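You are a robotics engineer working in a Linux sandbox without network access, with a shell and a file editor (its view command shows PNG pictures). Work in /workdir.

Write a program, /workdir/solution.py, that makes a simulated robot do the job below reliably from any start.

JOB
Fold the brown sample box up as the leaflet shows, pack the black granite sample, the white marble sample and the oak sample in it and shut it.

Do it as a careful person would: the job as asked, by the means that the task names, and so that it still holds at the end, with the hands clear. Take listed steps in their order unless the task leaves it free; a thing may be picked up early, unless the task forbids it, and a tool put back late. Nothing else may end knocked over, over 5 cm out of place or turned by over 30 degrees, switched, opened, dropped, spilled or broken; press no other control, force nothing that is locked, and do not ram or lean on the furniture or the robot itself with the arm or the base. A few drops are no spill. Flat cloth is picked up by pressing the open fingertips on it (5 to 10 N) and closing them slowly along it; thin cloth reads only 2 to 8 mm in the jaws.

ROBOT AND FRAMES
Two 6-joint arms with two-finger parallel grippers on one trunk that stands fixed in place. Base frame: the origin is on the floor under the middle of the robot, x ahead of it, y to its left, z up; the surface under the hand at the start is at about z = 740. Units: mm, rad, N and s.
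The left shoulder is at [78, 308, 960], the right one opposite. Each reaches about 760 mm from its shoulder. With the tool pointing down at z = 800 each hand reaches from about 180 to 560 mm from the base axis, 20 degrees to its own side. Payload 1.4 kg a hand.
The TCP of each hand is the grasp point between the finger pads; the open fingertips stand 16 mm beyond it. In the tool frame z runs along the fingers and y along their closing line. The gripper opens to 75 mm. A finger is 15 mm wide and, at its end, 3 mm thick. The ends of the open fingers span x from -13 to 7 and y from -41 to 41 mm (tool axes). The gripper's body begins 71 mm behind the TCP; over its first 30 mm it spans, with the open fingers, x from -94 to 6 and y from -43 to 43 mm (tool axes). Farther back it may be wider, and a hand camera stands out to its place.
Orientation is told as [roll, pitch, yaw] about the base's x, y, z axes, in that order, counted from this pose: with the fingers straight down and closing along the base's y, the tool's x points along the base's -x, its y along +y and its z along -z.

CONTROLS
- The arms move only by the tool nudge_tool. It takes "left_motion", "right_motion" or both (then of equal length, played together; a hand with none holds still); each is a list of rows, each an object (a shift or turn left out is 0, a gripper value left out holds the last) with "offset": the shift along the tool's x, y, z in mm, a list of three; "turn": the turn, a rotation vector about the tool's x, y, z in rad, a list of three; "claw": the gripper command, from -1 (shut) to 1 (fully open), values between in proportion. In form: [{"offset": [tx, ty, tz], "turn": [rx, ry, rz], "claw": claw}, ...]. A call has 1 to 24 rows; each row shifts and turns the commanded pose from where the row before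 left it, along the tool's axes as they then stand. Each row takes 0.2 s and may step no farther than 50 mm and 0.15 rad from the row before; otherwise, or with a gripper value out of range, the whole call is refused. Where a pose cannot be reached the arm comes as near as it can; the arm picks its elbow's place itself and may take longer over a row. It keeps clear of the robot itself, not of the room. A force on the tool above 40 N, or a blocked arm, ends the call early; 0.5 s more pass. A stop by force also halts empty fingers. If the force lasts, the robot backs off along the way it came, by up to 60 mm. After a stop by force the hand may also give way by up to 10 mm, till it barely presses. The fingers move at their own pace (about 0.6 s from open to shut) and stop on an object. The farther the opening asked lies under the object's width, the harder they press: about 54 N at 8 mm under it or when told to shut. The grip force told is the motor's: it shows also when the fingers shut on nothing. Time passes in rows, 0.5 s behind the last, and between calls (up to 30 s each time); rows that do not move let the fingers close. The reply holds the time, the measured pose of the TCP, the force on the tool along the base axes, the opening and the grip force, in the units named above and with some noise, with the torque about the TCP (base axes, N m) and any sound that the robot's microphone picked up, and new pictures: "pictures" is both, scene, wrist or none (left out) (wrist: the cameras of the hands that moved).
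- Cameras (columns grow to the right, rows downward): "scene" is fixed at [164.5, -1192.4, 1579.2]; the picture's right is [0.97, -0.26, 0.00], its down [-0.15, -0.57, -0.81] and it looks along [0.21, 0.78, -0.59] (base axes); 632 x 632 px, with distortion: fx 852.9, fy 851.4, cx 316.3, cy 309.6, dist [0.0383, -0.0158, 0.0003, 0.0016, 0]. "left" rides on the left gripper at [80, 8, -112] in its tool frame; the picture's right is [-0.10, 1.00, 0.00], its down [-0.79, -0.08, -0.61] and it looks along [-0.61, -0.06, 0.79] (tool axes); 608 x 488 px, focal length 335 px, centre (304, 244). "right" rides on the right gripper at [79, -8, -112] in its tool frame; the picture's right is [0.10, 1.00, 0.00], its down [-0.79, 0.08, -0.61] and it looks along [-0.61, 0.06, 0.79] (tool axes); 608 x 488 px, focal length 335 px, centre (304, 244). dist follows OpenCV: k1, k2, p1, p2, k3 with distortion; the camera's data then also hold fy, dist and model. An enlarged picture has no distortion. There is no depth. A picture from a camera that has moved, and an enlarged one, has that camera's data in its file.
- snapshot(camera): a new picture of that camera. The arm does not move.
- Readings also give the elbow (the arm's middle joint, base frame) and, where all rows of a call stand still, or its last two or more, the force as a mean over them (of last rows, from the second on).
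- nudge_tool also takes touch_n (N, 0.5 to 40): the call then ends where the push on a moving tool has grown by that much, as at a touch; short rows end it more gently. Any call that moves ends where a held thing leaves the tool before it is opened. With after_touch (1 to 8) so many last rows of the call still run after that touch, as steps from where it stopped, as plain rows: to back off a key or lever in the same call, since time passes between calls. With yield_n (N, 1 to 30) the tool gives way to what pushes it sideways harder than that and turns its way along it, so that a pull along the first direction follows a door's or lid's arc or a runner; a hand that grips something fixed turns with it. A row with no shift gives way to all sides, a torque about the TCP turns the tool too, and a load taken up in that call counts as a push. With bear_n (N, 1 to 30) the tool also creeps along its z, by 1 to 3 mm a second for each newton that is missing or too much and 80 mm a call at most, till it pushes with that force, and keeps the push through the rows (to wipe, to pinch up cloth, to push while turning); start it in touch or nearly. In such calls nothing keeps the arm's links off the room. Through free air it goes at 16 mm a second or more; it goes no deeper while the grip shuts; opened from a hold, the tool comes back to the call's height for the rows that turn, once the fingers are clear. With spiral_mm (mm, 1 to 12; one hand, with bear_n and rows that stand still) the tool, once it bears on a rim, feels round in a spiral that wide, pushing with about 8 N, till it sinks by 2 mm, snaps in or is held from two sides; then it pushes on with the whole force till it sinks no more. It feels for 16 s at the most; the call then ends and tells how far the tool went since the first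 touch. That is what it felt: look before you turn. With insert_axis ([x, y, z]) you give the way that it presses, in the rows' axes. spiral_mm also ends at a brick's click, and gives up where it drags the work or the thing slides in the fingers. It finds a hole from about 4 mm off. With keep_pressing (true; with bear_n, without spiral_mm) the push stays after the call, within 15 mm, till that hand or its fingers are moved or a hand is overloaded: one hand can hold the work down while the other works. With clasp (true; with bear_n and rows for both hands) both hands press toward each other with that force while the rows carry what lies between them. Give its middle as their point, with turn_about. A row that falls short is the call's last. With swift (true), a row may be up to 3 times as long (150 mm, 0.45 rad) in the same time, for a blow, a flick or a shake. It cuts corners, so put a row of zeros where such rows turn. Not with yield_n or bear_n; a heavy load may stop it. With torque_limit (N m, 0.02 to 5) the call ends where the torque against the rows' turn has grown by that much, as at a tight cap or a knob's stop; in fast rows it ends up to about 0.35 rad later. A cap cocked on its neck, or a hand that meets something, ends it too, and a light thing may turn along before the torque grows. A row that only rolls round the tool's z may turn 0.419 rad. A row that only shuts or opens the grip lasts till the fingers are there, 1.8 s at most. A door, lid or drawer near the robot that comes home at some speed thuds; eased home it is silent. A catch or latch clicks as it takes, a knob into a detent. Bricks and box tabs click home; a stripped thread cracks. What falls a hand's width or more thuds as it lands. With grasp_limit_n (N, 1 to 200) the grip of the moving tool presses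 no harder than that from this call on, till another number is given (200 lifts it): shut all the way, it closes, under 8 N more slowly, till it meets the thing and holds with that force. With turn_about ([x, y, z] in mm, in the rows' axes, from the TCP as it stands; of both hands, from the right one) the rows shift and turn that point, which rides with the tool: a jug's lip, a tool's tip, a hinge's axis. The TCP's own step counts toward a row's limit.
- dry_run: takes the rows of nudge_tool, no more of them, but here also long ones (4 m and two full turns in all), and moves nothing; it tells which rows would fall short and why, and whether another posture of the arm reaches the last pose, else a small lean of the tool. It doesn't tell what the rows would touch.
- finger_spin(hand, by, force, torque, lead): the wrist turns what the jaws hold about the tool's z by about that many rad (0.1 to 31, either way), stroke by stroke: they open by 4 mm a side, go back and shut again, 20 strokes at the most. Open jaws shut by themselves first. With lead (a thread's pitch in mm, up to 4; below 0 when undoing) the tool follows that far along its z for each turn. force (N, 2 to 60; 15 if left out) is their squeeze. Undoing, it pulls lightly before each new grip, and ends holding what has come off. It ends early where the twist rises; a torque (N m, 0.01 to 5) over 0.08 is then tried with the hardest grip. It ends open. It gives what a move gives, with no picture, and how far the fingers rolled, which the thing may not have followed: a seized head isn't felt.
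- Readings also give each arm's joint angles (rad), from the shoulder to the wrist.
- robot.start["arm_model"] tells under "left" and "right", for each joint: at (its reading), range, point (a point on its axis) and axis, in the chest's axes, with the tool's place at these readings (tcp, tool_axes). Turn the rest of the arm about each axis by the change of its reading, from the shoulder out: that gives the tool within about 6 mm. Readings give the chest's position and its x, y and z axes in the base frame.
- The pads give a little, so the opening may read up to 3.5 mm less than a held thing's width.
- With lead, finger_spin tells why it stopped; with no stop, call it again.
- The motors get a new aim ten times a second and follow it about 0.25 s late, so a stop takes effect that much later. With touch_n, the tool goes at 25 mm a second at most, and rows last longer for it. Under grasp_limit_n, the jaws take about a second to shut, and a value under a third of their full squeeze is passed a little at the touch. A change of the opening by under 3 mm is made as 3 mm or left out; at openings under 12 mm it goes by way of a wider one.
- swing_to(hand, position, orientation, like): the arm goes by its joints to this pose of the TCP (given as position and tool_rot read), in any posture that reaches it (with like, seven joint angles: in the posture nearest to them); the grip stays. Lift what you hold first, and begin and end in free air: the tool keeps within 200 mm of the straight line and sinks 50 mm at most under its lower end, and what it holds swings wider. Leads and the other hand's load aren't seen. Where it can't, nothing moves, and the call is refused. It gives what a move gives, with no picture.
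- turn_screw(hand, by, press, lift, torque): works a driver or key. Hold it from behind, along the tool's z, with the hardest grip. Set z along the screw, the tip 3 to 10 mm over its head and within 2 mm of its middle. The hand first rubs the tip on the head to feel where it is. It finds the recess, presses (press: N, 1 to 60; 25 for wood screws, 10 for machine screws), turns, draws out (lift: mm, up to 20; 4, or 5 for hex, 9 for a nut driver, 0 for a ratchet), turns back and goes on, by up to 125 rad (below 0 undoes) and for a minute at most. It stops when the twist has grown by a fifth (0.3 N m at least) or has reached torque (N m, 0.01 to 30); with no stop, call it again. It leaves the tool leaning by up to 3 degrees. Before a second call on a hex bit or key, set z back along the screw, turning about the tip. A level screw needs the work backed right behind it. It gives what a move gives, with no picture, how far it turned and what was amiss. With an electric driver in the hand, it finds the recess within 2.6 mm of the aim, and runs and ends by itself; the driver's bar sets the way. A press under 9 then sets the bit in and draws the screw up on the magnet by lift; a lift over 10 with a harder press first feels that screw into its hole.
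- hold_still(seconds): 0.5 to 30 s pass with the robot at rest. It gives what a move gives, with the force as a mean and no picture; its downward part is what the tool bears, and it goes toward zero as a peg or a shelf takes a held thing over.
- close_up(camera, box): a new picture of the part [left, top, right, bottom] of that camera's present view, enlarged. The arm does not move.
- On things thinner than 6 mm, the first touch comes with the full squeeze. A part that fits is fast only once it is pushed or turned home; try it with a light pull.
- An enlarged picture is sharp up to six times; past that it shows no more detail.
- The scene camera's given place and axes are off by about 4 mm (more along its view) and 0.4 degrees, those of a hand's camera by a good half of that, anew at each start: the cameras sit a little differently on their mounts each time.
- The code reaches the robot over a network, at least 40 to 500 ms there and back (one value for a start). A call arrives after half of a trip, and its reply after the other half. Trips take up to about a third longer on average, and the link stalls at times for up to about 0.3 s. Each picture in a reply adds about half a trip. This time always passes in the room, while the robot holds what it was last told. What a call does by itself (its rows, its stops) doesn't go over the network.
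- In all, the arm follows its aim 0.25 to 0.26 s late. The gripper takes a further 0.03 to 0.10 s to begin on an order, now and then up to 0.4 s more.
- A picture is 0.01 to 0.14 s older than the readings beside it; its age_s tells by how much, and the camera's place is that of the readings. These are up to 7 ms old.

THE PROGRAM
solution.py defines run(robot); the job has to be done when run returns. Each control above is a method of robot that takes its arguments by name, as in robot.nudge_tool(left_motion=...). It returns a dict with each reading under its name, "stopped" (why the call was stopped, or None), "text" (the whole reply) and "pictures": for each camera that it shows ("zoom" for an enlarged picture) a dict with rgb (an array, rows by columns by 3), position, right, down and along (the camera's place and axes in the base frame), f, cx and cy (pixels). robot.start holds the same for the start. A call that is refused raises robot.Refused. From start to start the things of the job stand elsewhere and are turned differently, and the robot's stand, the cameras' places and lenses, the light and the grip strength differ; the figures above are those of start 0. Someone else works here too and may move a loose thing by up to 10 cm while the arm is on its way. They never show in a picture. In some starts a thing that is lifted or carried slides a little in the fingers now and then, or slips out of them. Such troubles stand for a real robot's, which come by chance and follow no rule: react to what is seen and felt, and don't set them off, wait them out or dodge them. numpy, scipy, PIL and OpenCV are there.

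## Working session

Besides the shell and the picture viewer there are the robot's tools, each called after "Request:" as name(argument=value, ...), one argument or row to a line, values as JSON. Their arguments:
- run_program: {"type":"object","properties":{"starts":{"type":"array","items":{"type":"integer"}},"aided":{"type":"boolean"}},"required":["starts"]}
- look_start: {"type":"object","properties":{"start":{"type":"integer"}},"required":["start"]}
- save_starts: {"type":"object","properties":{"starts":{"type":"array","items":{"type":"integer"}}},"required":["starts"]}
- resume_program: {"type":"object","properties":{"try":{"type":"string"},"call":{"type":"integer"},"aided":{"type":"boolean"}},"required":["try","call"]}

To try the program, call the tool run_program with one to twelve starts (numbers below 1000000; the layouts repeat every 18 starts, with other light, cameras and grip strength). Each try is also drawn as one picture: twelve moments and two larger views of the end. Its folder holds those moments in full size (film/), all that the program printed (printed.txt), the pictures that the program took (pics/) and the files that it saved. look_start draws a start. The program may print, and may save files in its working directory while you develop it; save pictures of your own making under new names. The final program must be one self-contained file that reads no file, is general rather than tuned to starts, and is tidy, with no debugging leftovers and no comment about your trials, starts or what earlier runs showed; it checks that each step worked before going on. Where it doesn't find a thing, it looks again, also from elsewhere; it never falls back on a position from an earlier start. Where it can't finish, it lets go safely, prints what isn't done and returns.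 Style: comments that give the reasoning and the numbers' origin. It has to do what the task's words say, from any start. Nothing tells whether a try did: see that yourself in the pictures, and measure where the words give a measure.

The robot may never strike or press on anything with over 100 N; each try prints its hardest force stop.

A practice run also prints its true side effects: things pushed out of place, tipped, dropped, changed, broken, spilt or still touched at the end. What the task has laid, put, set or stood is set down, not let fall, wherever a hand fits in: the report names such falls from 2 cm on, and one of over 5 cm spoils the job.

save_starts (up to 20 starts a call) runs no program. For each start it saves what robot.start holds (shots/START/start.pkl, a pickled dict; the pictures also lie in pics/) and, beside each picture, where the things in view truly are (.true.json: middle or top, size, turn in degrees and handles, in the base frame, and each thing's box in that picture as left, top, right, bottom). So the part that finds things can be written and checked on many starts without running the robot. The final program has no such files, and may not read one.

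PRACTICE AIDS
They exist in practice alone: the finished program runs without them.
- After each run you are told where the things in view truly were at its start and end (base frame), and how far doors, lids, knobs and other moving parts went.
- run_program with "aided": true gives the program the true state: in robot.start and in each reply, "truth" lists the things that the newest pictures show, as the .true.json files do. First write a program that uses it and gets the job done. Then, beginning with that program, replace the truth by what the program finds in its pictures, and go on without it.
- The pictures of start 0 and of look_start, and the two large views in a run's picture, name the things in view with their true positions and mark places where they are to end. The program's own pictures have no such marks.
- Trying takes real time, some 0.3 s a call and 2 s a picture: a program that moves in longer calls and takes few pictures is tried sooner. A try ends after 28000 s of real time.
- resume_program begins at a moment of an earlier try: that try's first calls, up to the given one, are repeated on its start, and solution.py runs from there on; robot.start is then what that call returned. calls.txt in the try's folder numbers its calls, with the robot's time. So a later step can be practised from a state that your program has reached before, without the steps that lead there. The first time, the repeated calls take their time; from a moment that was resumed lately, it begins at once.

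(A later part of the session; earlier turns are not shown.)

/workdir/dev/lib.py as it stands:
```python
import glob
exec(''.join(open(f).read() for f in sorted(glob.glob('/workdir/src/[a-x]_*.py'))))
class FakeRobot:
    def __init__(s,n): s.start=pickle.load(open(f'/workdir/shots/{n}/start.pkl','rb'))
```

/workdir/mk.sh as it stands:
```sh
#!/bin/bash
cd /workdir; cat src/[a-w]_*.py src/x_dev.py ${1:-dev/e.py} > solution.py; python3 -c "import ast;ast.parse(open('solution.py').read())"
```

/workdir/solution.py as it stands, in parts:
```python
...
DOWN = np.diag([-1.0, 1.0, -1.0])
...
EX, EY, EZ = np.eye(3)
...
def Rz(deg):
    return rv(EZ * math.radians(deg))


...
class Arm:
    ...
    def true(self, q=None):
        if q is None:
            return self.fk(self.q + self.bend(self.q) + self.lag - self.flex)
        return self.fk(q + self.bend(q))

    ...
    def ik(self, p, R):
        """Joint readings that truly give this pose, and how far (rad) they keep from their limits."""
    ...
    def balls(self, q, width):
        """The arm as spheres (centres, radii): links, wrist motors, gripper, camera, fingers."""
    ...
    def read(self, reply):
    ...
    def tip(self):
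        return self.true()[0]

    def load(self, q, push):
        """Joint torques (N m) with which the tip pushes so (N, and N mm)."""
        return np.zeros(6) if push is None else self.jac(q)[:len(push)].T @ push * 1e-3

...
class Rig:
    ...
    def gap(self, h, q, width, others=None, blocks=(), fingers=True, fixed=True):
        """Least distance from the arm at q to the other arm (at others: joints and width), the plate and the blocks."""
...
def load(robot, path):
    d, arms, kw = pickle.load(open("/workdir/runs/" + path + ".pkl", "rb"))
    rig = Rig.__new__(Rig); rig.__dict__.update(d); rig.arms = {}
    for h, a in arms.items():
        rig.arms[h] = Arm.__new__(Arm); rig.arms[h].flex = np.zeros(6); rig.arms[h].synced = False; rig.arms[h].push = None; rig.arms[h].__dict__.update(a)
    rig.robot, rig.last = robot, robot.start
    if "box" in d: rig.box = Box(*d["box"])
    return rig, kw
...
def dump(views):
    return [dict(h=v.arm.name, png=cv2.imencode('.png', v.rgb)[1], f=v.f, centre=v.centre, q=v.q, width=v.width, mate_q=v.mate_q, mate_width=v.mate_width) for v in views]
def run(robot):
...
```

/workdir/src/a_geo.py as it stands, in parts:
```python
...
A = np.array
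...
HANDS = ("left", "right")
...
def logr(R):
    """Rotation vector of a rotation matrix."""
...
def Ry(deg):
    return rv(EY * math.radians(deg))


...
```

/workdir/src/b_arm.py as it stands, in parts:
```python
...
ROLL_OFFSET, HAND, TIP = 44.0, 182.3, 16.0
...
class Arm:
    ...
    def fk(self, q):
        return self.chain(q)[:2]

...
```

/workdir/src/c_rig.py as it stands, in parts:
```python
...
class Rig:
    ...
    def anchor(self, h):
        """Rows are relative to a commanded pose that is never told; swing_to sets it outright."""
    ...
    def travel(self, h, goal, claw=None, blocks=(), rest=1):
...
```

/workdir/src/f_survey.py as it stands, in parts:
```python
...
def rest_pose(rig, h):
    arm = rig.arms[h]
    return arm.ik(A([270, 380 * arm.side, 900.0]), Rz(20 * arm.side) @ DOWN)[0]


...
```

Request:
run_program(
  starts=[18,23,26,27,32,35,21,34],
  aided=true,
)

```text
start 18: the program crashed; ended at 77 s after 34 calls; force stops 0; side effects: none; picture: runs/065_start18/film.png
truly, at the start (base frame, mm): brown sample box middle [433.0, -248.0, 741.0], turned 149.0 degrees; black granite sample middle [403.0, 73.0, 762.0], turned -69.0 degrees; brown sample box inside top [432.0, -249.0, 743.0], turned 149.0 degrees; white marble sample middle [484.0, 100.0, 762.0], turned -76.0 degrees; oak sample middle [564.0, 126.0, 762.0], turned -70.0 degrees; brown sample box right side middle [334.0, -189.0, 741.0], turned to 0.0 degrees (shut 90.0, open 0.0); brown sample box right front ear middle [389.0, -97.0, 741.0], turned to -0.0 degrees (shut 90.0, open 0.0); brown sample box right back ear middle [281.0, -279.0, 741.0], turned to 0.0 degrees (shut 90.0, open 0.0); brown sample box front wall middle [487.0, -157.0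, 741.0], turned to -0.0 degrees (shut 90.0, open 0.0); brown sample box wall top middle [501.0, -134.0, 741.0], turned to -0.0 degrees (shut 90.0, open 0.0); brown sample box back wall middle [379.0, -338.0, 741.0], turned to -0.0 degrees (shut 90.0, open 0.0); brown sample box inner wall middle [514.0, -111.0, 741.0], turned to -0.0 degrees (shut 90.0, open 0.0); brown sample box left side middle [532.0, -307.0, 741.0], turned to 0.0 degrees (shut 90.0, open 0.0); brown sample box right lid wing middle [236.0, -373.0, 741.0], turned to 0.0 degrees (shut 90.0, open 0.0); brown sample box left front ear middle [587.0, -214.0, 741.0], turned to -0.0 degrees (shut 90.0, open 0.0); brown sample box lid middle [328.0, -424.0, 741.0], turned to -0.0 degrees (shut 90.0, open 0.0)
truly, at the end (base frame, mm): brown sample box middle [433.0, -248.0, 741.0], turned 149.0 degrees; black granite sample middle [403.0, 73.0, 762.0], turned -69.0 degrees; brown sample box inside top [432.0, -249.0, 743.0], turned 149.0 degrees; white marble sample middle [484.0, 100.0, 762.0], turned -76.0 degrees; oak sample middle [564.0, 126.0, 762.0], turned -70.0 degrees; brown sample box right side middle [334.0, -189.0, 741.0], turned to 0.0 degrees (shut 90.0, open 0.0); brown sample box back wall middle [379.0, -338.0, 741.0], turned to -0.0 degrees (shut 90.0, open 0.0); brown sample box right back ear middle [281.0, -279.0, 741.0], turned to 0.0 degrees (shut 90.0, open 0.0); brown sample box front wall middle [487.0, -157.0, 741.0], turned to -0.0 degrees (shut 90.0, open 0.0); brown sample box right front ear middle [389.0, -97.0, 741.0], turned to -0.0 degrees (shut 90.0, open 0.0); brown sample box wall top middle [501.0, -134.0, 741.0], turned to -0.0 degrees (shut 90.0, open 0.0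); brown sample box left side middle [532.0, -307.0, 741.0], turned to 0.0 degrees (shut 90.0, open 0.0); brown sample box inner wall middle [514.0, -111.0, 741.0], turned to -0.0 degrees (shut 90.0, open 0.0); brown sample box left back ear middle [478.0, -397.0, 741.0], turned to 0.0 degrees (shut 90.0, open 0.0); brown sample box lid middle [328.0, -424.0, 741.0], turned to -0.0 degrees (shut 90.0, open 0.0); brown sample box left front ear middle [587.0, -214.0, 741.0], turned to -0.0 degrees (shut 90.0, open 0.0)
truly, parts that move: brown sample box right side turns from 90 (shut) to 0 (open) degrees: 0 at the start, 0 to 0 on the way, 0 at the end; brown sample box right front ear turns from 90 (shut) to 0 (open) degrees: -0 at the start, -0 to -0 on the way, -0 at the end; brown sample box right back ear turns from 90 (shut) to 0 (open) degrees: 0 at the start, 0 to 0 on the way, 0 at the end; brown sample box front wall turns from 90 (shut) to 0 (open) degrees: -0 at the start, -0 to -0 on the way, -0 at the end; brown sample box wall top turns from 90 (shut) to 0 (open) degrees: -0 at the start, -0 to -0 on the way, -0 at the end; brown sample box back wall turns from 90 (shut) to 0 (open) degrees: -0 at the start, -0 to -0 on the way, -0 at the end; brown sample box inner wall turns from 90 (shut) to 0 (open) degrees: -0 at the start, -0 to -0 on the way, -0 at the end; brown sample box left side turns from 90 (shut) to 0 (open) degrees: 0 at the start, 0 to 0 on the way, 0 at the end
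TEXT 34 ['left hand out of reach, approached as far as the arm can: row 11 (row 11: the arm would meet the other arm; short by 7.0 mm and 0.087 rad)']
Traceback (most recent call last):
  File "solution.py", line 1403, in run
    views[h] += close_views(rig, h, box, views[h])
                ~~~~~~~~~~~^^^^^^^^^^^^^^^^^^^^^^^
  File "solution.py", line 744, in close_views
    views.append(look_from(rig, h, q[np.argsort(apart)[len(q) * 9 // 10]], beyond))
                 ~~~~~~~~~^^^^^^^^^^^^^^^^^^^^^^^^^^^^^^^^^^^^^^^^^^^^^^^^^^^^^^^^
  File "solution.py", line 723, in look_from
    rig.travel(h, q, 1.0, blocks, rest=2)
    ~~~~~~~~~~^^^^^^^^^^^^^^^^^^^^^^^^^^^
  File "solution.py", line 415, in travel
    return self.play({h: track}, rest=rest)
           ~~~~~~~~~^^^^^^^^^^^^^^^^^^^^^^^
  File "solution.py", line 338, in play
    raise Failed("the move was cut short")
<run_path>.Failed: the move was cut short

start 23: the program crashed; ended at 72 s after 39 calls; force stops 0; side effects: none; picture: runs/065_start23/film.png
truly, at the start (base frame, mm): brown sample box middle [288.0, -103.0, 741.0], turned 143.0 degrees; black granite sample middle [411.0, 111.0, 762.0], turned -65.0 degrees; brown sample box inside top [287.0, -104.0, 743.0], turned 143.0 degrees; white marble sample middle [490.0, 143.0, 762.0], turned -72.0 degrees; oak sample middle [569.0, 175.0, 762.0], turned -66.0 degrees; brown sample box left side middle [380.0, -172.0, 741.0], turned to 0.0 degrees (shut 90.0, open 0.0); brown sample box front wall middle [351.0, -19.0, 741.0], turned to -0.0 degrees (shut 90.0, open 0.0); brown sample box back wall middle [225.0, -187.0, 741.0], turned to -0.0 degrees (shut 90.0, open 0.0); brown sample box wall top middle [368.0, 3.0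, 741.0], turned to -0.0 degrees (shut 90.0, open 0.0); brown sample box right side middle [196.0, -34.0, 741.0], turned to 0.0 degrees (shut 90.0, open 0.0); brown sample box left front ear middle [445.0, -86.0, 741.0], turned to -0.0 degrees (shut 90.0, open 0.0); brown sample box left back ear middle [317.0, -256.0, 741.0], turned to 0.0 degrees (shut 90.0, open 0.0); brown sample box inner wall middle [383.0, 24.0, 741.0], turned to 0.0 degrees (shut 90.0, open 0.0); brown sample box right front ear middle [261.0, 52.0, 741.0], turned to -0.0 degrees (shut 90.0, open 0.0); brown sample box lid middle [165.0, -267.0, 741.0], turned to -0.0 degrees (shut 90.0, open 0.0); brown sample box left lid wing middle [247.0, -333.0, 741.0], turned to 0.0 degrees (shut 90.0, open 0.0)
truly, at the end (base frame, mm): brown sample box middle [288.0, -103.0, 741.0], turned 143.0 degrees; black granite sample middle [411.0, 111.0, 762.0], turned -65.0 degrees; brown sample box inside top [287.0, -104.0, 743.0], turned 143.0 degrees; white marble sample middle [490.0, 143.0, 762.0], turned -72.0 degrees; oak sample middle [569.0, 175.0, 762.0], turned -66.0 degrees; brown sample box right lid wing middle [79.0, -206.0, 741.0], turned to 0.0 degrees (shut 90.0, open 0.0); brown sample box lid middle [165.0, -267.0, 741.0], turned to -0.0 degrees (shut 90.0, open 0.0); brown sample box right back ear middle [133.0, -117.0, 741.0], turned to 0.0 degrees (shut 90.0, open 0.0); brown sample box back wall middle [225.0, -187.0, 741.0], turned to -0.0 degrees (shut 90.0, open 0.0); brown sample box lid flap middle [107.0, -343.0, 741.0], turned to 0.0 degrees (shut 90.0, open 0.0); brown sample box left lid wing middle [247.0, -333.0, 741.0], turned to 0.0 degrees (shut 90.0, open 0.0);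 brown sample box left back ear middle [317.0, -256.0, 741.0], turned to 0.0 degrees (shut 90.0, open 0.0); brown sample box right side middle [196.0, -34.0, 741.0], turned to 0.0 degrees (shut 90.0, open 0.0); green plug middle [449.0, 498.0, 758.0], turned -180.0 degrees; blue plug middle [491.0, 533.0, 758.0], turned 172.0 degrees; brown sample box left side middle [380.0, -172.0, 741.0], turned to 0.0 degrees (shut 90.0, open 0.0)
truly, parts that move: brown sample box left side turns from 90 (shut) to 0 (open) degrees: 0 at the start, 0 to 0 on the way, 0 at the end; brown sample box front wall turns from 90 (shut) to 0 (open) degrees: -0 at the start, -0 to -0 on the way, -0 at the end; brown sample box back wall turns from 90 (shut) to 0 (open) degrees: -0 at the start, -0 to -0 on the way, -0 at the end; brown sample box wall top turns from 90 (shut) to 0 (open) degrees: -0 at the start, -0 to -0 on the way, -0 at the end; brown sample box right side turns from 90 (shut) to 0 (open) degrees: 0 at the start, 0 to 0 on the way, 0 at the end; brown sample box left front ear turns from 90 (shut) to 0 (open) degrees: -0 at the start, -0 to -0 on the way, -0 at the end; brown sample box left back ear turns from 90 (shut) to 0 (open) degrees: 0 at the start, 0 to 0 on the way, 0 at the end; brown sample box inner wall turns from 90 (shut) to 0 (open) degrees: 0 at the start, 0 to 0 on the way, 0 at the end
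TEXT 39 ["right hand out of reach, approached as far as the arm can: row 14 (row 14: the arm would meet the robot's body; short by 3.0 mm and 0.052 rad)"]
Traceback (most recent call last):
  File "solution.py", line 1403, in run
    views[h] += close_views(rig, h, box, views[h])
                ~~~~~~~~~~~^^^^^^^^^^^^^^^^^^^^^^^
  File "solution.py", line 744, in close_views
    views.append(look_from(rig, h, q[np.argsort(apart)[len(q) * 9 // 10]], beyond))
                 ~~~~~~~~~^^^^^^^^^^^^^^^^^^^^^^^^^^^^^^^^^^^^^^^^^^^^^^^^^^^^^^^^
  File "solution.py", line 723, in look_from
    rig.travel(h, q, 1.0, blocks, rest=2)
    ~~~~~~~~~~^^^^^^^^^^^^^^^^^^^^^^^^^^^
  File "solution.py", line 415, in travel
    return self.play({h: track}, rest=rest)
           ~~~~~~~~~^^^^^^^^^^^^^^^^^^^^^^^
  File "solution.py", line 338, in play
    raise Failed("the move was cut short")
<run_path>.Failed: the move was cut short

start 26: the program crashed; ended at 38 s after 24 calls; force stops 0; side effects: none; picture: runs/065_start26/film.png
truly, at the start (base frame, mm): brown sample box middle [303.0, -208.0, 741.0], turned 146.0 degrees; black granite sample middle [267.0, 84.0, 762.0], turned -86.0 degrees; brown sample box inside top [302.0, -209.0, 743.0], turned 146.0 degrees; white marble sample middle [352.0, 86.0, 762.0], turned -93.0 degrees; oak sample middle [437.0, 88.0, 762.0], turned -87.0 degrees; sample board middle [352.0, 86.0, 746.0], turned -89.0 degrees; brown sample box left side middle [399.0, -272.0, 741.0], turned to 0.0 degrees (shut 90.0, open 0.0); brown sample box left back ear middle [340.0, -359.0, 741.0], turned to 0.0 degrees (shut 90.0, open 0.0); brown sample box back wall middle [245.0, -295.0, 741.0], turned to -0.0 degrees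 (shut 90.0, open 0.0); brown sample box left front ear middle [459.0, -183.0, 741.0], turned to -0.0 degrees (shut 90.0, open 0.0); brown sample box right front ear middle [268.0, -55.0, 741.0], turned to -0.0 degrees (shut 90.0, open 0.0); brown sample box front wall middle [362.0, -120.0, 741.0], turned to -0.0 degrees (shut 90.0, open 0.0); brown sample box inner wall middle [392.0, -76.0, 741.0], turned to 0.0 degrees (shut 90.0, open 0.0); box leaflet middle [593.0, -263.0, 873.0], turned -107.0 degrees; brown sample box wall top middle [377.0, -98.0, 741.0], turned to -0.0 degrees (shut 90.0, open 0.0); brown sample box right side middle [208.0, -144.0, 741.0], turned to 0.0 degrees (shut 90.0, open 0.0)
truly, at the end (base frame, mm): brown sample box middle [303.0, -208.0, 741.0], turned 146.0 degrees; black granite sample middle [267.0, 84.0, 762.0], turned -86.0 degrees; brown sample box inside top [302.0, -209.0, 743.0], turned 146.0 degrees; white marble sample middle [352.0, 86.0, 762.0], turned -93.0 degrees; oak sample middle [437.0, 88.0, 762.0], turned -87.0 degrees; brown sample box right side middle [208.0, -144.0, 741.0], turned to 0.0 degrees (shut 90.0, open 0.0); brown sample box back wall middle [245.0, -295.0, 741.0], turned to -0.0 degrees (shut 90.0, open 0.0); brown sample box front wall middle [362.0, -120.0, 741.0], turned to -0.0 degrees (shut 90.0, open 0.0); brown sample box left side middle [399.0, -272.0, 741.0], turned to 0.0 degrees (shut 90.0, open 0.0); brown sample box wall top middle [377.0, -98.0, 741.0], turned to -0.0 degrees (shut 90.0, open 0.0); brown sample box right back ear middle [150.0, -231.0, 741.0], turned to 0.0 degrees (shut 90.0, open 0.0); brown sample box right front ear middle [268.0, -55.0, 741.0], turned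 to -0.0 degrees (shut 90.0, open 0.0); brown sample box inner wall middle [392.0, -76.0, 741.0], turned to 0.0 degrees (shut 90.0, open 0.0); brown sample box left back ear middle [340.0, -359.0, 741.0], turned to 0.0 degrees (shut 90.0, open 0.0); brown sample box left front ear middle [459.0, -183.0, 741.0], turned to -0.0 degrees (shut 90.0, open 0.0); brown sample box lid middle [189.0, -378.0, 741.0], turned to 0.0 degrees (shut 90.0, open 0.0)
truly, parts that move: brown sample box left side turns from 90 (shut) to 0 (open) degrees: 0 at the start, 0 to 0 on the way, 0 at the end; brown sample box left back ear turns from 90 (shut) to 0 (open) degrees: 0 at the start, 0 to 0 on the way, 0 at the end; brown sample box back wall turns from 90 (shut) to 0 (open) degrees: -0 at the start, -0 to -0 on the way, -0 at the end; brown sample box left front ear turns from 90 (shut) to 0 (open) degrees: -0 at the start, -0 to -0 on the way, -0 at the end; brown sample box right front ear turns from 90 (shut) to 0 (open) degrees: -0 at the start, -0 to -0 on the way, -0 at the end; brown sample box front wall turns from 90 (shut) to 0 (open) degrees: -0 at the start, -0 to -0 on the way, -0 at the end; brown sample box inner wall turns from 90 (shut) to 0 (open) degrees: 0 at the start, 0 to 0 on the way, 0 at the end; brown sample box wall top turns from 90 (shut) to 0 (open) degrees: -0 at the start, -0 to -0 on the way, -0 at the end
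TEXT 24 ['left hand out of reach, approached as far as the arm can: row 2 (row 2: the arm would meet the other arm; short by 5.0 mm and 0.035 rad)']
Traceback (most recent call last):
  File "solution.py", line 1403, in run
    views[h] += close_views(rig, h, box, views[h])
                ~~~~~~~~~~~^^^^^^^^^^^^^^^^^^^^^^^
  File "solution.py", line 744, in close_views
    views.append(look_from(rig, h, q[np.argsort(apart)[len(q) * 9 // 10]], beyond))
                 ~~~~~~~~~^^^^^^^^^^^^^^^^^^^^^^^^^^^^^^^^^^^^^^^^^^^^^^^^^^^^^^^^
  File "solution.py", line 723, in look_from
    rig.travel(h, q, 1.0, blocks, rest=2)
    ~~~~~~~~~~^^^^^^^^^^^^^^^^^^^^^^^^^^^
  File "solution.py", line 415, in travel
    return self.play({h: track}, rest=rest)
           ~~~~~~~~~^^^^^^^^^^^^^^^^^^^^^^^
  File "solution.py", line 338, in play
    raise Failed("the move was cut short")
<run_path>.Failed: the move was cut short

start 27: the program crashed; ended at 40 s after 24 calls; force stops 0; side effects: none; picture: runs/065_start27/film.png
truly, at the start (base frame, mm): brown sample box middle [299.0, -128.0, 741.0], turned 169.0 degrees; black granite sample middle [312.0, 155.0, 762.0], turned -100.0 degrees; brown sample box inside top [298.0, -130.0, 743.0], turned 169.0 degrees; white marble sample middle [395.0, 136.0, 762.0], turned -107.0 degrees; oak sample middle [478.0, 117.0, 762.0], turned -101.0 degrees; sample board middle [395.0, 136.0, 746.0], turned -103.0 degrees; brown sample box left side middle [412.0, -149.0, 741.0], turned to 0.0 degrees (shut 90.0, open 0.0); brown sample box left back ear middle [392.0, -252.0, 741.0], turned to 0.0 degrees (shut 90.0, open 0.0); brown sample box back wall middle [279.0, -231.0, 741.0], turned to -0.0 degrees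 (shut 90.0, open 0.0); brown sample box left front ear middle [431.0, -44.0, 741.0], turned to -0.0 degrees (shut 90.0, open 0.0); brown sample box front wall middle [318.0, -24.0, 741.0], turned to -0.0 degrees (shut 90.0, open 0.0); brown sample box inner wall middle [328.0, 28.0, 741.0], turned to 0.0 degrees (shut 90.0, open 0.0); brown sample box left lid wing middle [363.0, -352.0, 741.0], turned to 0.0 degrees (shut 90.0, open 0.0); brown sample box lid middle [261.0, -330.0, 741.0], turned to 0.0 degrees (shut 90.0, open 0.0); brown sample box wall top middle [323.0, 2.0, 741.0], turned to -0.0 degrees (shut 90.0, open 0.0); box leaflet middle [621.0, -235.0, 873.0], turned -109.0 degrees
truly, at the end (base frame, mm): brown sample box middle [299.0, -128.0, 741.0], turned 169.0 degrees; black granite sample middle [312.0, 155.0, 762.0], turned -100.0 degrees; brown sample box inside top [298.0, -130.0, 743.0], turned 169.0 degrees; brown sample box right side middle [185.0, -107.0, 741.0], turned to 0.0 degrees (shut 90.0, open 0.0); brown sample box right back ear middle [166.0, -210.0, 741.0], turned to 0.0 degrees (shut 90.0, open 0.0); brown sample box right front ear middle [205.0, -1.0, 741.0], turned to -0.0 degrees (shut 90.0, open 0.0); brown sample box back wall middle [279.0, -231.0, 741.0], turned to -0.0 degrees (shut 90.0, open 0.0); brown sample box front wall middle [318.0, -24.0, 741.0], turned to -0.0 degrees (shut 90.0, open 0.0); brown sample box wall top middle [323.0, 2.0, 741.0], turned to -0.0 degrees (shut 90.0, open 0.0); brown sample box inner wall middle [328.0, 28.0, 741.0], turned to 0.0 degrees (shut 90.0, open 0.0); brown sample box left side middle [412.0, -149.0, 741.0], turned to 0.0 degrees (shut 90.0, open 0.0); brown sample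 box right lid wing middle [157.0, -313.0, 741.0], turned to 0.0 degrees (shut 90.0, open 0.0); brown sample box lid middle [261.0, -330.0, 741.0], turned to 0.0 degrees (shut 90.0, open 0.0); brown sample box left lid wing middle [363.0, -352.0, 741.0], turned to 0.0 degrees (shut 90.0, open 0.0); brown sample box left back ear middle [392.0, -252.0, 741.0], turned to 0.0 degrees (shut 90.0, open 0.0); brown sample box left front ear middle [431.0, -44.0, 741.0], turned to -0.0 degrees (shut 90.0, open 0.0)
truly, parts that move: brown sample box left side turns from 90 (shut) to 0 (open) degrees: 0 at the start, 0 to 0 on the way, 0 at the end; brown sample box left back ear turns from 90 (shut) to 0 (open) degrees: 0 at the start, 0 to 0 on the way, 0 at the end; brown sample box back wall turns from 90 (shut) to 0 (open) degrees: -0 at the start, -0 to -0 on the way, -0 at the end; brown sample box left front ear turns from 90 (shut) to 0 (open) degrees: -0 at the start, -0 to -0 on the way, -0 at the end; brown sample box front wall turns from 90 (shut) to 0 (open) degrees: -0 at the start, -0 to -0 on the way, -0 at the end; brown sample box inner wall turns from 90 (shut) to 0 (open) degrees: 0 at the start, 0 to 0 on the way, 0 at the end; brown sample box left lid wing turns from 90 (shut) to 0 (open) degrees: 0 at the start, 0 to 0 on the way, 0 at the end; brown sample box lid turns from 90 (shut) to 0 (open) degrees: 0 at the start, 0 to 0 on the way, 0 at the end
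TEXT 24 ["left hand out of reach, approached as far as the arm can: row 9 (row 9: the arm would meet the robot's body; short by 3.0 mm and 0.07 rad)"]
Traceback (most recent call last):
  File "solution.py", line 1403, in run
    views[h] += close_views(rig, h, box, views[h])
                ~~~~~~~~~~~^^^^^^^^^^^^^^^^^^^^^^^
  File "solution.py", line 744, in close_views
    views.append(look_from(rig, h, q[np.argsort(apart)[len(q) * 9 // 10]], beyond))
                 ~~~~~~~~~^^^^^^^^^^^^^^^^^^^^^^^^^^^^^^^^^^^^^^^^^^^^^^^^^^^^^^^^
  File "solution.py", line 723, in look_from
    rig.travel(h, q, 1.0, blocks, rest=2)
    ~~~~~~~~~~^^^^^^^^^^^^^^^^^^^^^^^^^^^
  File "solution.py", line 415, in travel
    return self.play({h: track}, rest=rest)
           ~~~~~~~~~^^^^^^^^^^^^^^^^^^^^^^^
  File "solution.py", line 338, in play
    raise Failed("the move was cut short")
<run_path>.Failed: the move was cut short

start 32: the program ran to its end; ended at 149 s after 55 calls; force stops 0; side effects: none; picture: runs/065_start32/film.png
truly, at the start (base frame, mm): brown sample box middle [505.0, -66.0, 741.0], turned 168.0 degrees; black granite sample middle [432.0, 176.0, 762.0], turned -80.0 degrees; brown sample box inside top [505.0, -68.0, 743.0], turned 168.0 degrees; white marble sample middle [516.0, 187.0, 762.0], turned -87.0 degrees; oak sample middle [601.0, 198.0, 762.0], turned -81.0 degrees; brown sample box right back ear middle [371.0, -145.0, 741.0], turned to 0.0 degrees (shut 90.0, open 0.0); brown sample box right side middle [392.0, -42.0, 741.0], turned to 0.0 degrees (shut 90.0, open 0.0); brown sample box right lid wing middle [359.0, -248.0, 741.0], turned to 0.0 degrees (shut 90.0, open 0.0); brown sample box back wall middle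 [483.0, -169.0, 741.0], turned to -0.0 degrees (shut 90.0, open 0.0); brown sample box right front ear middle [415.0, 63.0, 741.0], turned to -0.0 degrees (shut 90.0, open 0.0); brown sample box lid middle [463.0, -267.0, 741.0], turned to 0.0 degrees (shut 90.0, open 0.0); brown sample box front wall middle [527.0, 37.0, 741.0], turned to -0.0 degrees (shut 90.0, open 0.0); brown sample box lid flap middle [443.0, -360.0, 741.0], turned to 0.0 degrees (shut 90.0, open 0.0); brown sample box wall top middle [532.0, 63.0, 741.0], turned to -0.0 degrees (shut 90.0, open 0.0); brown sample box left back ear middle [596.0, -192.0, 741.0], turned to 0.0 degrees (shut 90.0, open 0.0); brown sample box inner wall middle [538.0, 89.0, 741.0], turned to 0.0 degrees (shut 90.0, open 0.0)
truly, at the end (base frame, mm): brown sample box middle [505.0, -66.0, 741.0], turned 168.0 degrees; brown sample box inside top [505.0, -68.0, 743.0], turned 168.0 degrees; oak sample middle [601.0, 198.0, 762.0], turned -81.0 degrees; brown sample box right lid wing middle [359.0, -248.0, 741.0], turned to 0.0 degrees (shut 90.0, open 0.0); brown sample box lid flap middle [443.0, -360.0, 741.0], turned to 0.0 degrees (shut 90.0, open 0.0); brown sample box lid middle [463.0, -267.0, 741.0], turned to 0.0 degrees (shut 90.0, open 0.0); brown sample box right back ear middle [371.0, -145.0, 741.0], turned to 0.0 degrees (shut 90.0, open 0.0); brown sample box back wall middle [483.0, -169.0, 741.0], turned to -0.0 degrees (shut 90.0, open 0.0); brown sample box left lid wing middle [565.0, -292.0, 741.0], turned to 0.0 degrees (shut 90.0, open 0.0); sample board middle [516.0, 187.0, 746.0], turned -83.0 degrees; brown sample box right front ear middle [415.0, 63.0, 741.0], turned to -0.0 degrees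 (shut 90.0, open 0.0); brown sample box right side middle [392.0, -42.0, 741.0], turned to 0.0 degrees (shut 90.0, open 0.0); brown sample box left back ear middle [596.0, -192.0, 741.0], turned to 0.0 degrees (shut 90.0, open 0.0); brown sample box inner wall middle [538.0, 89.0, 741.0], turned to 0.0 degrees (shut 90.0, open 0.0); brown sample box wall top middle [532.0, 63.0, 741.0], turned to -0.0 degrees (shut 90.0, open 0.0)
truly, parts that move: brown sample box right back ear turns from 90 (shut) to 0 (open) degrees: 0 at the start, 0 to 0 on the way, 0 at the end; brown sample box right side turns from 90 (shut) to 0 (open) degrees: 0 at the start, 0 to 0 on the way, 0 at the end; brown sample box right lid wing turns from 90 (shut) to 0 (open) degrees: 0 at the start, 0 to 0 on the way, 0 at the end; brown sample box back wall turns from 90 (shut) to 0 (open) degrees: -0 at the start, -0 to -0 on the way, -0 at the end; brown sample box right front ear turns from 90 (shut) to 0 (open) degrees: -0 at the start, -0 to -0 on the way, -0 at the end; brown sample box lid turns from 90 (shut) to 0 (open) degrees: 0 at the start, 0 to 0 on the way, 0 at the end; brown sample box front wall turns from 90 (shut) to 0 (open) degrees: -0 at the start, -0 to -0 on the way, -0 at the end; brown sample box lid flap turns from 90 (shut) to 0 (open) degrees: 0 at the start, 0 to 0 on the way, 0 at the end

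start 35: the program ran to its end; ended at 117 s after 52 calls; force stops 0; side effects: none; picture: runs/065_start35/film.png
truly, at the start (base frame, mm): brown sample box middle [481.0, -121.0, 741.0], turned -172.0 degrees; black granite sample middle [634.0, 201.0, 762.0], turned 70.0 degrees; brown sample box inside top [482.0, -123.0, 743.0], turned -172.0 degrees; white marble sample middle [555.0, 234.0, 762.0], turned 63.0 degrees; oak sample middle [477.0, 267.0, 762.0], turned 69.0 degrees; brown sample box right front ear middle [352.0, -31.0, 741.0], turned to -0.0 degrees (shut 90.0, open 0.0); brown sample box right side middle [367.0, -138.0, 741.0], turned to 0.0 degrees (shut 90.0, open 0.0); sample board middle [555.0, 234.0, 746.0], turned 67.0 degrees; brown sample box inner wall middle [459.0, 36.0, 741.0], turned to 0.0 degrees (shut 90.0, open 0.0); brown sample box wall top middle [463.0, 10.0, 741.0], turned to -0.0 degrees (shut 90.0, open 0.0); brown sample box right back ear middle [382.0, -241.0, 741.0], turned to 0.0 degrees (shut 90.0, open 0.0); brown sample box front wall middle [466.0, -17.0, 741.0], turned to -0.0 degrees (shut 90.0, open 0.0); brown sample box back wall middle [496.0, -225.0, 741.0], turned to -0.0 degrees (shut 90.0, open 0.0); brown sample box left front ear middle [580.0, 1.0, 741.0], turned to -0.0 degrees (shut 90.0, open 0.0); brown sample box right lid wing middle [407.0, -342.0, 741.0], turned to 0.0 degrees (shut 90.0, open 0.0); brown sample box left side middle [595.0, -105.0, 741.0], turned to 0.0 degrees (shut 90.0, open 0.0)
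truly, at the end (base frame, mm): brown sample box middle [481.0, -121.0, 741.0], turned -172.0 degrees; black granite sample middle [634.0, 201.0, 762.0], turned 70.0 degrees; brown sample box inside top [482.0, -123.0, 743.0], turned -172.0 degrees; white marble sample middle [555.0, 234.0, 762.0], turned 63.0 degrees; oak sample middle [477.0, 267.0, 762.0], turned 69.0 degrees; brown sample box right lid wing middle [407.0, -342.0, 741.0], turned to 0.0 degrees (shut 90.0, open 0.0); brown sample box right back ear middle [382.0, -241.0, 741.0], turned to 0.0 degrees (shut 90.0, open 0.0); brown sample box lid middle [511.0, -324.0, 741.0], turned to 0.0 degrees (shut 90.0, open 0.0); brown sample box lid flap middle [524.0, -419.0, 741.0], turned to 0.0 degrees (shut 90.0, open 0.0); brown sample box right side middle [367.0, -138.0, 741.0], turned to 0.0 degrees (shut 90.0, open 0.0); brown sample box back wall middle [496.0, -225.0, 741.0], turned to -0.0 degrees (shut 90.0, open 0.0); sample board middle [555.0, 234.0, 746.0], turned 67.0 degrees; green plug middle [569.0, 579.0, 758.0], turned -175.0 degrees; brown sample box left lid wing middle [615.0, -313.0, 741.0], turned to 0.0 degrees (shut 90.0, open 0.0); brown sample box right front ear middle [352.0, -31.0, 741.0], turned to -0.0 degrees (shut 90.0, open 0.0); brown sample box left back ear middle [610.0, -209.0, 741.0], turned to 0.0 degrees (shut 90.0, open 0.0)
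truly, parts that move: brown sample box right front ear turns from 90 (shut) to 0 (open) degrees: -0 at the start, -0 to -0 on the way, -0 at the end; brown sample box right side turns from 90 (shut) to 0 (open) degrees: 0 at the start, 0 to 0 on the way, 0 at the end; brown sample box inner wall turns from 90 (shut) to 0 (open) degrees: 0 at the start, 0 to 0 on the way, 0 at the end; brown sample box wall top turns from 90 (shut) to 0 (open) degrees: -0 at the start, -0 to -0 on the way, -0 at the end; brown sample box right back ear turns from 90 (shut) to 0 (open) degrees: 0 at the start, 0 to 0 on the way, 0 at the end; brown sample box front wall turns from 90 (shut) to 0 (open) degrees: -0 at the start, -0 to -0 on the way, -0 at the end; brown sample box back wall turns from 90 (shut) to 0 (open) degrees: -0 at the start, -0 to -0 on the way, -0 at the end; brown sample box left front ear turns from 90 (shut) to 0 (open) degrees: -0 at the start, -0 to -0 on the way, -0 at the end

start 21: the program crashed; ended at 6 s after 5 calls; force stops 0; side effects: none; picture: runs/065_start21/film.png
truly, at the start (base frame, mm): brown sample box middle [347.0, 3.0, 741.0], turned 169.0 degrees; black granite sample middle [553.0, 326.0, 762.0], turned 106.0 degrees; brown sample box inside top [347.0, 1.0, 743.0], turned 169.0 degrees; white marble sample middle [470.0, 307.0, 762.0], turned 99.0 degrees; oak sample middle [388.0, 287.0, 762.0], turned 105.0 degrees; brown sample box right side middle [234.0, 25.0, 741.0], turned to 0.0 degrees (shut 90.0, open 0.0); brown sample box right back ear middle [215.0, -78.0, 741.0], turned to 0.0 degrees (shut 90.0, open 0.0); brown sample box back wall middle [327.0, -100.0, 741.0], turned to -0.0 degrees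 (shut 90.0, open 0.0); brown sample box right front ear middle [255.0, 130.0, 741.0], turned to -0.0 degrees (shut 90.0, open 0.0); brown sample box front wall middle [367.0, 107.0, 741.0], turned to -0.0 degrees (shut 90.0, open 0.0); brown sample box right lid wing middle [205.0, -182.0, 741.0], turned to 0.0 degrees (shut 90.0, open 0.0); brown sample box lid middle [308.0, -198.0, 741.0], turned to 0.0 degrees (shut 90.0, open 0.0); brown sample box wall top middle [372.0, 133.0, 741.0], turned to -0.0 degrees (shut 90.0, open 0.0); brown sample box left side middle [460.0, -19.0, 741.0], turned to 0.0 degrees (shut 90.0, open 0.0); brown sample box inner wall middle [377.0, 159.0, 741.0], turned to 0.0 degrees (shut 90.0, open 0.0); brown sample box left back ear middle [440.0, -121.0, 741.0], turned to 0.0 degrees (shut 90.0, open 0.0)
truly, at the end (base frame, mm): brown sample box middle [347.0, 3.0, 741.0], turned 169.0 degrees; black granite sample middle [553.0, 326.0, 762.0], turned 106.0 degrees; brown sample box inside top [347.0, 1.0, 743.0], turned 169.0 degrees; white marble sample middle [470.0, 307.0, 762.0], turned 99.0 degrees; oak sample middle [388.0, 287.0, 762.0], turned 105.0 degrees; brown sample box right side middle [234.0, 25.0, 741.0], turned to 0.0 degrees (shut 90.0, open 0.0); brown sample box right back ear middle [215.0, -78.0, 741.0], turned to 0.0 degrees (shut 90.0, open 0.0); brown sample box back wall middle [327.0, -100.0, 741.0], turned to -0.0 degrees (shut 90.0, open 0.0); brown sample box right front ear middle [255.0, 130.0, 741.0], turned to -0.0 degrees (shut 90.0, open 0.0); brown sample box front wall middle [367.0, 107.0, 741.0], turned to -0.0 degrees (shut 90.0, open 0.0); brown sample box right lid wing middle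 [205.0, -182.0, 741.0], turned to 0.0 degrees (shut 90.0, open 0.0); brown sample box lid middle [308.0, -198.0, 741.0], turned to 0.0 degrees (shut 90.0, open 0.0); brown sample box wall top middle [372.0, 133.0, 741.0], turned to -0.0 degrees (shut 90.0, open 0.0); brown sample box left side middle [460.0, -19.0, 741.0], turned to 0.0 degrees (shut 90.0, open 0.0); brown sample box left back ear middle [440.0, -121.0, 741.0], turned to 0.0 degrees (shut 90.0, open 0.0); brown sample box inner wall middle [377.0, 159.0, 741.0], turned to 0.0 degrees (shut 90.0, open 0.0)
truly, parts that move: brown sample box right side turns from 90 (shut) to 0 (open) degrees: 0 at the start, 0 to 0 on the way, 0 at the end; brown sample box right back ear turns from 90 (shut) to 0 (open) degrees: 0 at the start, 0 to 0 on the way, 0 at the end; brown sample box back wall turns from 90 (shut) to 0 (open) degrees: -0 at the start, -0 to -0 on the way, -0 at the end; brown sample box right front ear turns from 90 (shut) to 0 (open) degrees: -0 at the start, -0 to -0 on the way, -0 at the end; brown sample box front wall turns from 90 (shut) to 0 (open) degrees: -0 at the start, -0 to -0 on the way, -0 at the end; brown sample box right lid wing turns from 90 (shut) to 0 (open) degrees: 0 at the start, 0 to 0 on the way, 0 at the end; brown sample box lid turns from 90 (shut) to 0 (open) degrees: 0 at the start, 0 to 0 on the way, 0 at the end; brown sample box wall top turns from 90 (shut) to 0 (open) degrees: -0 at the start, -0 to -0 on the way, -0 at the end
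TEXT 5 ['left hand out of reach, approached as far as the arm can: row 8 (row 8: the arm would meet the other arm; short by 16.0 mm and 0.07 rad)']
Traceback (most recent call last):
  File "solution.py", line 1401, in run
    views[h] = high_views(rig, h)
               ~~~~~~~~~~^^^^^^^^
  File "solution.py", line 732, in high_views
    views.append(look_from(rig, h, q[np.argmax(room > 0.05)]))
                 ~~~~~~~~~^^^^^^^^^^^^^^^^^^^^^^^^^^^^^^^^^^^
  File "solution.py", line 723, in look_from
    rig.travel(h, q, 1.0, blocks, rest=2)
    ~~~~~~~~~~^^^^^^^^^^^^^^^^^^^^^^^^^^^
  File "solution.py", line 415, in travel
    return self.play({h: track}, rest=rest)
           ~~~~~~~~~^^^^^^^^^^^^^^^^^^^^^^^
  File "solution.py", line 338, in play
    raise Failed("the move was cut short")
<run_path>.Failed: the move was cut short

start 34: the program crashed; ended at 6 s after 5 calls; force stops 0; side effects: none; picture: runs/065_start34/film.png
truly, at the start (base frame, mm): brown sample box middle [401.0, -44.0, 741.0], turned -164.0 degrees; black granite sample middle [381.0, 309.0, 762.0], turned -100.0 degrees; brown sample box inside top [402.0, -46.0, 743.0], turned -164.0 degrees; white marble sample middle [464.0, 290.0, 762.0], turned -107.0 degrees; oak sample middle [547.0, 271.0, 762.0], turned -101.0 degrees; brown sample box right front ear middle [261.0, 27.0, 741.0], turned to -0.0 degrees (shut 90.0, open 0.0); brown sample box right side middle [291.0, -76.0, 741.0], turned to 0.0 degrees (shut 90.0, open 0.0); brown sample box front wall middle [373.0, 57.0, 741.0], turned to -0.0 degrees (shut 90.0, open 0.0); sample board middle [464.0, 290.0, 746.0], turned -103.0 degrees; brown sample box wall top middle [365.0, 83.0, 741.0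], turned to -0.0 degrees (shut 90.0, open 0.0); brown sample box inner wall middle [358.0, 108.0, 741.0], turned to 0.0 degrees (shut 90.0, open 0.0); brown sample box right back ear middle [320.0, -177.0, 741.0], turned to 0.0 degrees (shut 90.0, open 0.0); brown sample box back wall middle [430.0, -146.0, 741.0], turned to -0.0 degrees (shut 90.0, open 0.0); brown sample box left front ear middle [483.0, 90.0, 741.0], turned to -0.0 degrees (shut 90.0, open 0.0); brown sample box left side middle [512.0, -13.0, 741.0], turned to 0.0 degrees (shut 90.0, open 0.0); brown sample box right lid wing middle [357.0, -274.0, 741.0], turned to 0.0 degrees (shut 90.0, open 0.0)
truly, at the end (base frame, mm): brown sample box middle [401.0, -44.0, 741.0], turned -164.0 degrees; black granite sample middle [381.0, 309.0, 762.0], turned -100.0 degrees; brown sample box inside top [402.0, -46.0, 743.0], turned -164.0 degrees; white marble sample middle [464.0, 290.0, 762.0], turned -107.0 degrees; oak sample middle [547.0, 271.0, 762.0], turned -101.0 degrees; brown sample box right front ear middle [261.0, 27.0, 741.0], turned to -0.0 degrees (shut 90.0, open 0.0); brown sample box right side middle [291.0, -76.0, 741.0], turned to 0.0 degrees (shut 90.0, open 0.0); brown sample box front wall middle [373.0, 57.0, 741.0], turned to -0.0 degrees (shut 90.0, open 0.0); brown sample box wall top middle [365.0, 83.0, 741.0], turned to -0.0 degrees (shut 90.0, open 0.0); brown sample box inner wall middle [358.0, 108.0, 741.0], turned to 0.0 degrees (shut 90.0, open 0.0); brown sample box right back ear middle [320.0, -177.0, 741.0], turned to 0.0 degrees (shut 90.0, open 0.0); brown sample box back wall middle [430.0, -146.0, 741.0], turned to -0.0 degrees (shut 90.0, open 0.0);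 brown sample box left front ear middle [483.0, 90.0, 741.0], turned to -0.0 degrees (shut 90.0, open 0.0); brown sample box left side middle [512.0, -13.0, 741.0], turned to 0.0 degrees (shut 90.0, open 0.0); brown sample box right lid wing middle [357.0, -274.0, 741.0], turned to 0.0 degrees (shut 90.0, open 0.0); brown sample box left back ear middle [541.0, -114.0, 741.0], turned to 0.0 degrees (shut 90.0, open 0.0)
truly, parts that move: brown sample box right front ear turns from 90 (shut) to 0 (open) degrees: -0 at the start, -0 to -0 on the way, -0 at the end; brown sample box right side turns from 90 (shut) to 0 (open) degrees: 0 at the start, 0 to 0 on the way, 0 at the end; brown sample box front wall turns from 90 (shut) to 0 (open) degrees: -0 at the start, -0 to -0 on the way, -0 at the end; brown sample box wall top turns from 90 (shut) to 0 (open) degrees: -0 at the start, -0 to -0 on the way, -0 at the end; brown sample box inner wall turns from 90 (shut) to 0 (open) degrees: 0 at the start, 0 to 0 on the way, 0 at the end; brown sample box right back ear turns from 90 (shut) to 0 (open) degrees: 0 at the start, 0 to 0 on the way, 0 at the end; brown sample box back wall turns from 90 (shut) to 0 (open) degrees: -0 at the start, -0 to -0 on the way, -0 at the end; brown sample box left front ear turns from 90 (shut) to 0 (open) degrees: -0 at the start, -0 to -0 on the way, -0 at the end
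TEXT 5 ['left hand out of reach, approached as far as the arm can: row 8 (row 8: the arm would meet the other arm; short by 7.0 mm and 0.035 rad)']
Traceback (most recent call last):
  File "solution.py", line 1401, in run
    views[h] = high_views(rig, h)
               ~~~~~~~~~~^^^^^^^^
  File "solution.py", line 732, in high_views
    views.append(look_from(rig, h, q[np.argmax(room > 0.05)]))
                 ~~~~~~~~~^^^^^^^^^^^^^^^^^^^^^^^^^^^^^^^^^^^
  File "solution.py", line 723, in look_from
    rig.travel(h, q, 1.0, blocks, rest=2)
    ~~~~~~~~~~^^^^^^^^^^^^^^^^^^^^^^^^^^^
  File "solution.py", line 415, in travel
    return self.play({h: track}, rest=rest)
           ~~~~~~~~~^^^^^^^^^^^^^^^^^^^^^^^
  File "solution.py", line 338, in play
    raise Failed("the move was cut short")
<run_path>.Failed: the move was cut short
```

```bash
cd /workdir; tail -32 runs/025_*/solution.py; cat dev/g2.py | head -40; python3 - <<'E'
exec(open('/workdir/dev/lib.py').read())
for n in (21,34,18,32):
    rig=Rig(FakeRobot(n)); arm=rig.arms['left']; m=rig.arms['right']
    print(n,m.tip(),np.degrees(m.q))
    for inward in (35,40,45):
        turn = Rz(-arm.side * inward)
        q, room = arm.ik(arm.base + turn @ [255, 0, 0] + 30 * EZ, turn @ DOWN)
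        C,r=arm.balls(q,75); Co,ro=m.balls(m.q,75); d=np.linalg.norm(C[:,None]-Co,axis=2)-r[:,None]-ro
        print(inward,d.min(),np.unravel_index(d.argmin(),d.shape))
E
```

```text
    print(tag, b.pose, {k: round(v) for k, v in b.angles.items() if abs(v) > 1}, 'tilt', true_box(rig)[2], 'call', rig.calls)
    return b
IMS = []
def snap(rig, P, half=70): IMS.append(zoom(rig, P, half)['pictures']['zoom']['rgb'])
def short(rig): return {n: round(truth(rig)[t]["now"]) for n, t in TRUE_NAME.items() if t in truth(rig) and abs(truth(rig)[t]["now"]) > 1}
def run(robot):
    rig,_=load(robot,'018_start3/cal')
    for a in rig.arms.values(): a.cal=a.cal*0
    rng=np.random.default_rng(1)
    def row(arm,qa,qb):
        a,b=arm.fk(qa),arm.fk(qb)
        return {'offset':(a[1].T@((b[0]-TIP*b[1][:,2])-(a[0]-TIP*a[1][:,2]))).tolist(),'turn':logr(a[1].T@b[1]).tolist()}
    data=[]
    for it in range(500):
        h='right' if it%4 else 'left'; arm=rig.arms[h]
        while True:
            p=A([rng.uniform(300,360),-arm.side*rng.uniform(-330,60),rng.choice([745,760,790,rng.uniform(790,900)])])
            way=rng.uniform(0,360)
            R=Rz(way)@Ry(rng.uniform(0,40))@Rz(rng.uniform(0,360))@DOWN
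            ps=p-np.arange(18)[:,None]*12*EX
            q,room=arm.ik(ps,R[None]+0*ps[:,:,None])
            if room[:8].min()>0.05 and rig.gap(h,q[0],0,())>50: break
        q=q[:np.argmax(np.r_[room,-1]<0.02)]
        w=list(np.linspace(arm.cmd,q[0],7))+list(q[1:])
        try:
            r=robot.dry_run(**{h+'_motion':[row(arm,a,b) for a,b in zip(w,w[1:])]})
        except robot.Refused as e:
            print(e); continue
        data.append((h,w,r['text']))
        if it<3: print(r['text'][:400])
    pickle.dump(data,open('guard.pkl','wb'))
    print({h:a.width for h,a in rig.arms.items()})
exec(open('dev/lib.py').read())
pairs,body=pickle.load(open('dev/guard_pairs.pkl','rb'))
rig=Rig(FakeRobot(12)); L,Rr=rig.arms['left'],rig.arms['right']
names=['up']*6+['fore']*7+['w0','w1','w2']+['g']*3+['rail']*9+['cam']*4+['fin']*14
# body
for h,a,b in body[:40]:
    arm=rig.arms[h]
    C,r=arm.balls((a+b)/2,0); C2,_=arm.balls(b,0)
    lo,hi=A([-200,-400,850]),A([150,400,895])
    d=lambda C:(np.linalg.norm(np.maximum(0,np.maximum(lo-C,C-hi)),axis=1)-r)[6:]
    Ca,_=arm.balls(a,0)
    i=d(C2).argmin()+6
    print(h,names[i],C2[i],round(d(Ca).min()),round(d(C2).min()),end=' | ')
print(open('runs/016_start12/calls.txt').read()[-1500:])
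21 [265.7 -31.4 929.1] [46.7 21.7 85.4 72.8 89.  45.8]
35 26.55543573800071 (np.int64(15), np.int64(15))
40 11.037974353361946 (np.int64(15), np.int64(15))
45 -7.28733355774682 (np.int64(15), np.int64(13))
34 [268.1 -19.9 928. ] [48.3 24.2 81.8 74.  90.3 46.9]
35 14.753738246671148 (np.int64(15), np.int64(15))
40 -0.17351810082962515 (np.int64(15), np.int64(13))
45 -21.06962005889534 (np.int64(15), np.int64(13))
18 [ 347.7 -178.1  928.8] [19.8 18.7 89.5 71.7 89.2 19.1]
35 193.85420037798855 (np.int64(15), np.int64(12))
40 172.8206024279542 (np.int64(15), np.int64(12))
45 156.51301242744555 (np.int64(15), np.int64(12))
32 [ 310.8 -110.8  950.3] [32.4 17.6 86.2 75.9 89.3 31.7]
35 110.83219996749645 (np.int64(15), np.int64(15))
40 95.52363932219382 (np.int64(15), np.int64(15))
45 82.39376960608595 (np.int64(15), np.int64(13))
```

```bash
cd /workdir; cat > /tmp/t.py <<'E'
import sys,os,pickle,json,glob
os.makedirs('/tmp/smoke',exist_ok=True); os.chdir('/tmp/smoke')
exec(open('/workdir/solution.py').read())
names=['up']*6+['fore']*7+['w0','w1','w2']+['g']*3+['rail']*9+['cam']*4+['fin']*14
class FR:
    class Refused(Exception): pass
    def __init__(s,n):
        s.start=pickle.load(open(f'/workdir/shots/{n}/start.pkl','rb'))
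        s.start['truth']=[t for f in glob.glob(f'/workdir/shots/{n}/pics/*.true.json') for t in json.load(open(f))['things']]
_play=Rig.play
def play(self,tracks,**kw):
    self.tr=tracks; return _play(self,tracks,**kw)
Rig.play=play
def call(self,name,**kw):
    self.calls+=1
    if self.calls==K:
        for h,t in self.tr.items():
            for i in range(max(0,ROW-3),min(len(t),ROW+1)):
                q=t[i][0]; C,r=self.arms[h].balls(q,75); k=6+7+(C[13:,0]-r[13:]).argmin()
                print(h,i+1,len(t),len(kw[h+'_motion']),np.degrees(q),'gap',self.gap(h,q,75,()).round(),self.gap(h,q,75,fixed=False).round(),names[k],C[k],r[k],'elbow',C[5])
        raise Failed
    for a in self.arms.values():
        a.q=a.aim.copy(); a.width=(a.claw+1)*37.5
    p=self.robot.start['pictures']
    return dict(stopped=None,text='',pictures=dict(p,zoom=p['scene']))
Rig.call=call
for n,K,ROW in ((18,34,11),(23,39,14),(26,24,2),(27,24,9)):
    print(n)
    try: run(FR(n))
    except Failed: pass
E
python3 /tmp/t.py
```

```text
18
left 9 26 16 [55.5 60.1 43.6 46.2 77.6 40.1] gap 98.0 40.0 cam [ 253.5 -131.3  949.1] 18.0 elbow [ 201.    95.  1091.7]
left 10 26 16 [55.9 60.  43.4 46.8 78.8 32.2] gap 97.0 37.0 cam [ 259.4 -118.3  941.6] 18.0 elbow [ 199.6   94.2 1091.9]
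left 11 26 16 [56.2 60.  43.3 47.3 80.  24.3] gap 100.0 30.0 cam [ 267.4 -106.   935.7] 18.0 elbow [ 198.2   93.4 1092.1]
left 12 26 16 [56.6 59.9 43.1 47.9 81.2 16.5] gap 105.0 26.0 cam [277.3 -94.6 931.4] 18.0 elbow [ 196.7   92.6 1092.3]
23Traceback (most recent call last):
  File "/tmp/t.py", line 29, in <module>
    try: run(FR(n))
         ~~~^^^^^^^
  File "<string>", line 1403, in run
  File "<string>", line 744, in close_views
  File "<string>", line 724, in look_from
  File "<string>", line 509, in __init__
  File "/tmp/t.py", line 20, in call
    print(h,i+1,len(t),len(kw[h+'_motion']),np.degrees(q),'gap',self.gap(h,q,75,()).round(),self.gap(h,q,75,fixed=False).round(),names[k],C[k],r[k],'elbow',C[5])
                           ~~^^^^^^^^^^^^^
KeyError: 'right_motion'
```

```bash
cd /workdir && cp dev/e.py dev/e_survey.py && cat > dev/e.py <<'E'
def run(robot):
    rig = Rig(robot)
    for h in HANDS: rig.anchor(h)
    for h in HANDS: rig.travel(h, rest_pose(rig, h))
    for h in HANDS: rig.anchor(h)
    rng = np.random.default_rng(1)
    def rows(arm, w):
        p, R = arm.fk(A(w)); p = p - TIP * R[..., 2]
        return [{'offset': ((p[k + 1] - p[k]) @ R[k]).tolist(), 'turn': logr(R[k].T @ R[k + 1]).tolist()} for k in range(len(w) - 1)]
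    def draw(h, x, y):
        arm = rig.arms[h]
        while True:
            p = A([rng.uniform(*x), arm.side * rng.uniform(*y), rng.choice([745, 800, rng.uniform(800, 1000), rng.uniform(800, 1000)])])
            q, room = arm.ik(p, Rz(rng.uniform(0, 360)) @ Ry(rng.uniform(0, 50)) @ Rz(rng.uniform(0, 360)) @ DOWN)
            if room > 0.05: return q
    data = []
    for it in range(900):
        if it < 450:
            h = HANDS[it % 2]; arm = rig.arms[h]
            while True:
                q = np.linspace(arm.cmd, draw(h, (150, 330), (-150, 450)), 60)
                g = rig.gap(h, q, 75, ())
                if g.min() < 25 or q[-1, 2] > 2.5: break
            k = min(40, np.argmax((g < 40) | (q[:, 2] > 2.3)))
            w = {h: np.r_[np.linspace(q[0], q[k], 4), np.linspace(q[k], q[-1], 21)[1:]]}
        else:
            while True:
                q = {h: np.linspace(rig.arms[h].cmd, draw(h, (250, 500), (-200, 200)), 80) for h in HANDS}
                g = rig.gap('left', q['left'], 75, [(q['right'], 75)], fixed=False)
                if g.min() < -25 and min(rig.gap(h, q[h], 75, ()).min() for h in HANDS) > 20: break
            a, b = np.argmax(g < 40), np.argmax(g < max(-45, g.min() + .01))
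            w = {h: np.r_[np.linspace(q[h][0], q[h][a], 6), np.linspace(q[h][a], q[h][b], 19)[1:]] for h in HANDS}
        try:
            r = robot.dry_run(**{h + '_motion': rows(rig.arms[h], w[h]) for h in w})
        except robot.Refused as e:
            continue
        data.append((w, r['text']))
    pickle.dump(data, open('guard.pkl', 'wb'))
    print(len(data), data[0][1][:300])
E
./mk.sh
```

```text
(no output)
```

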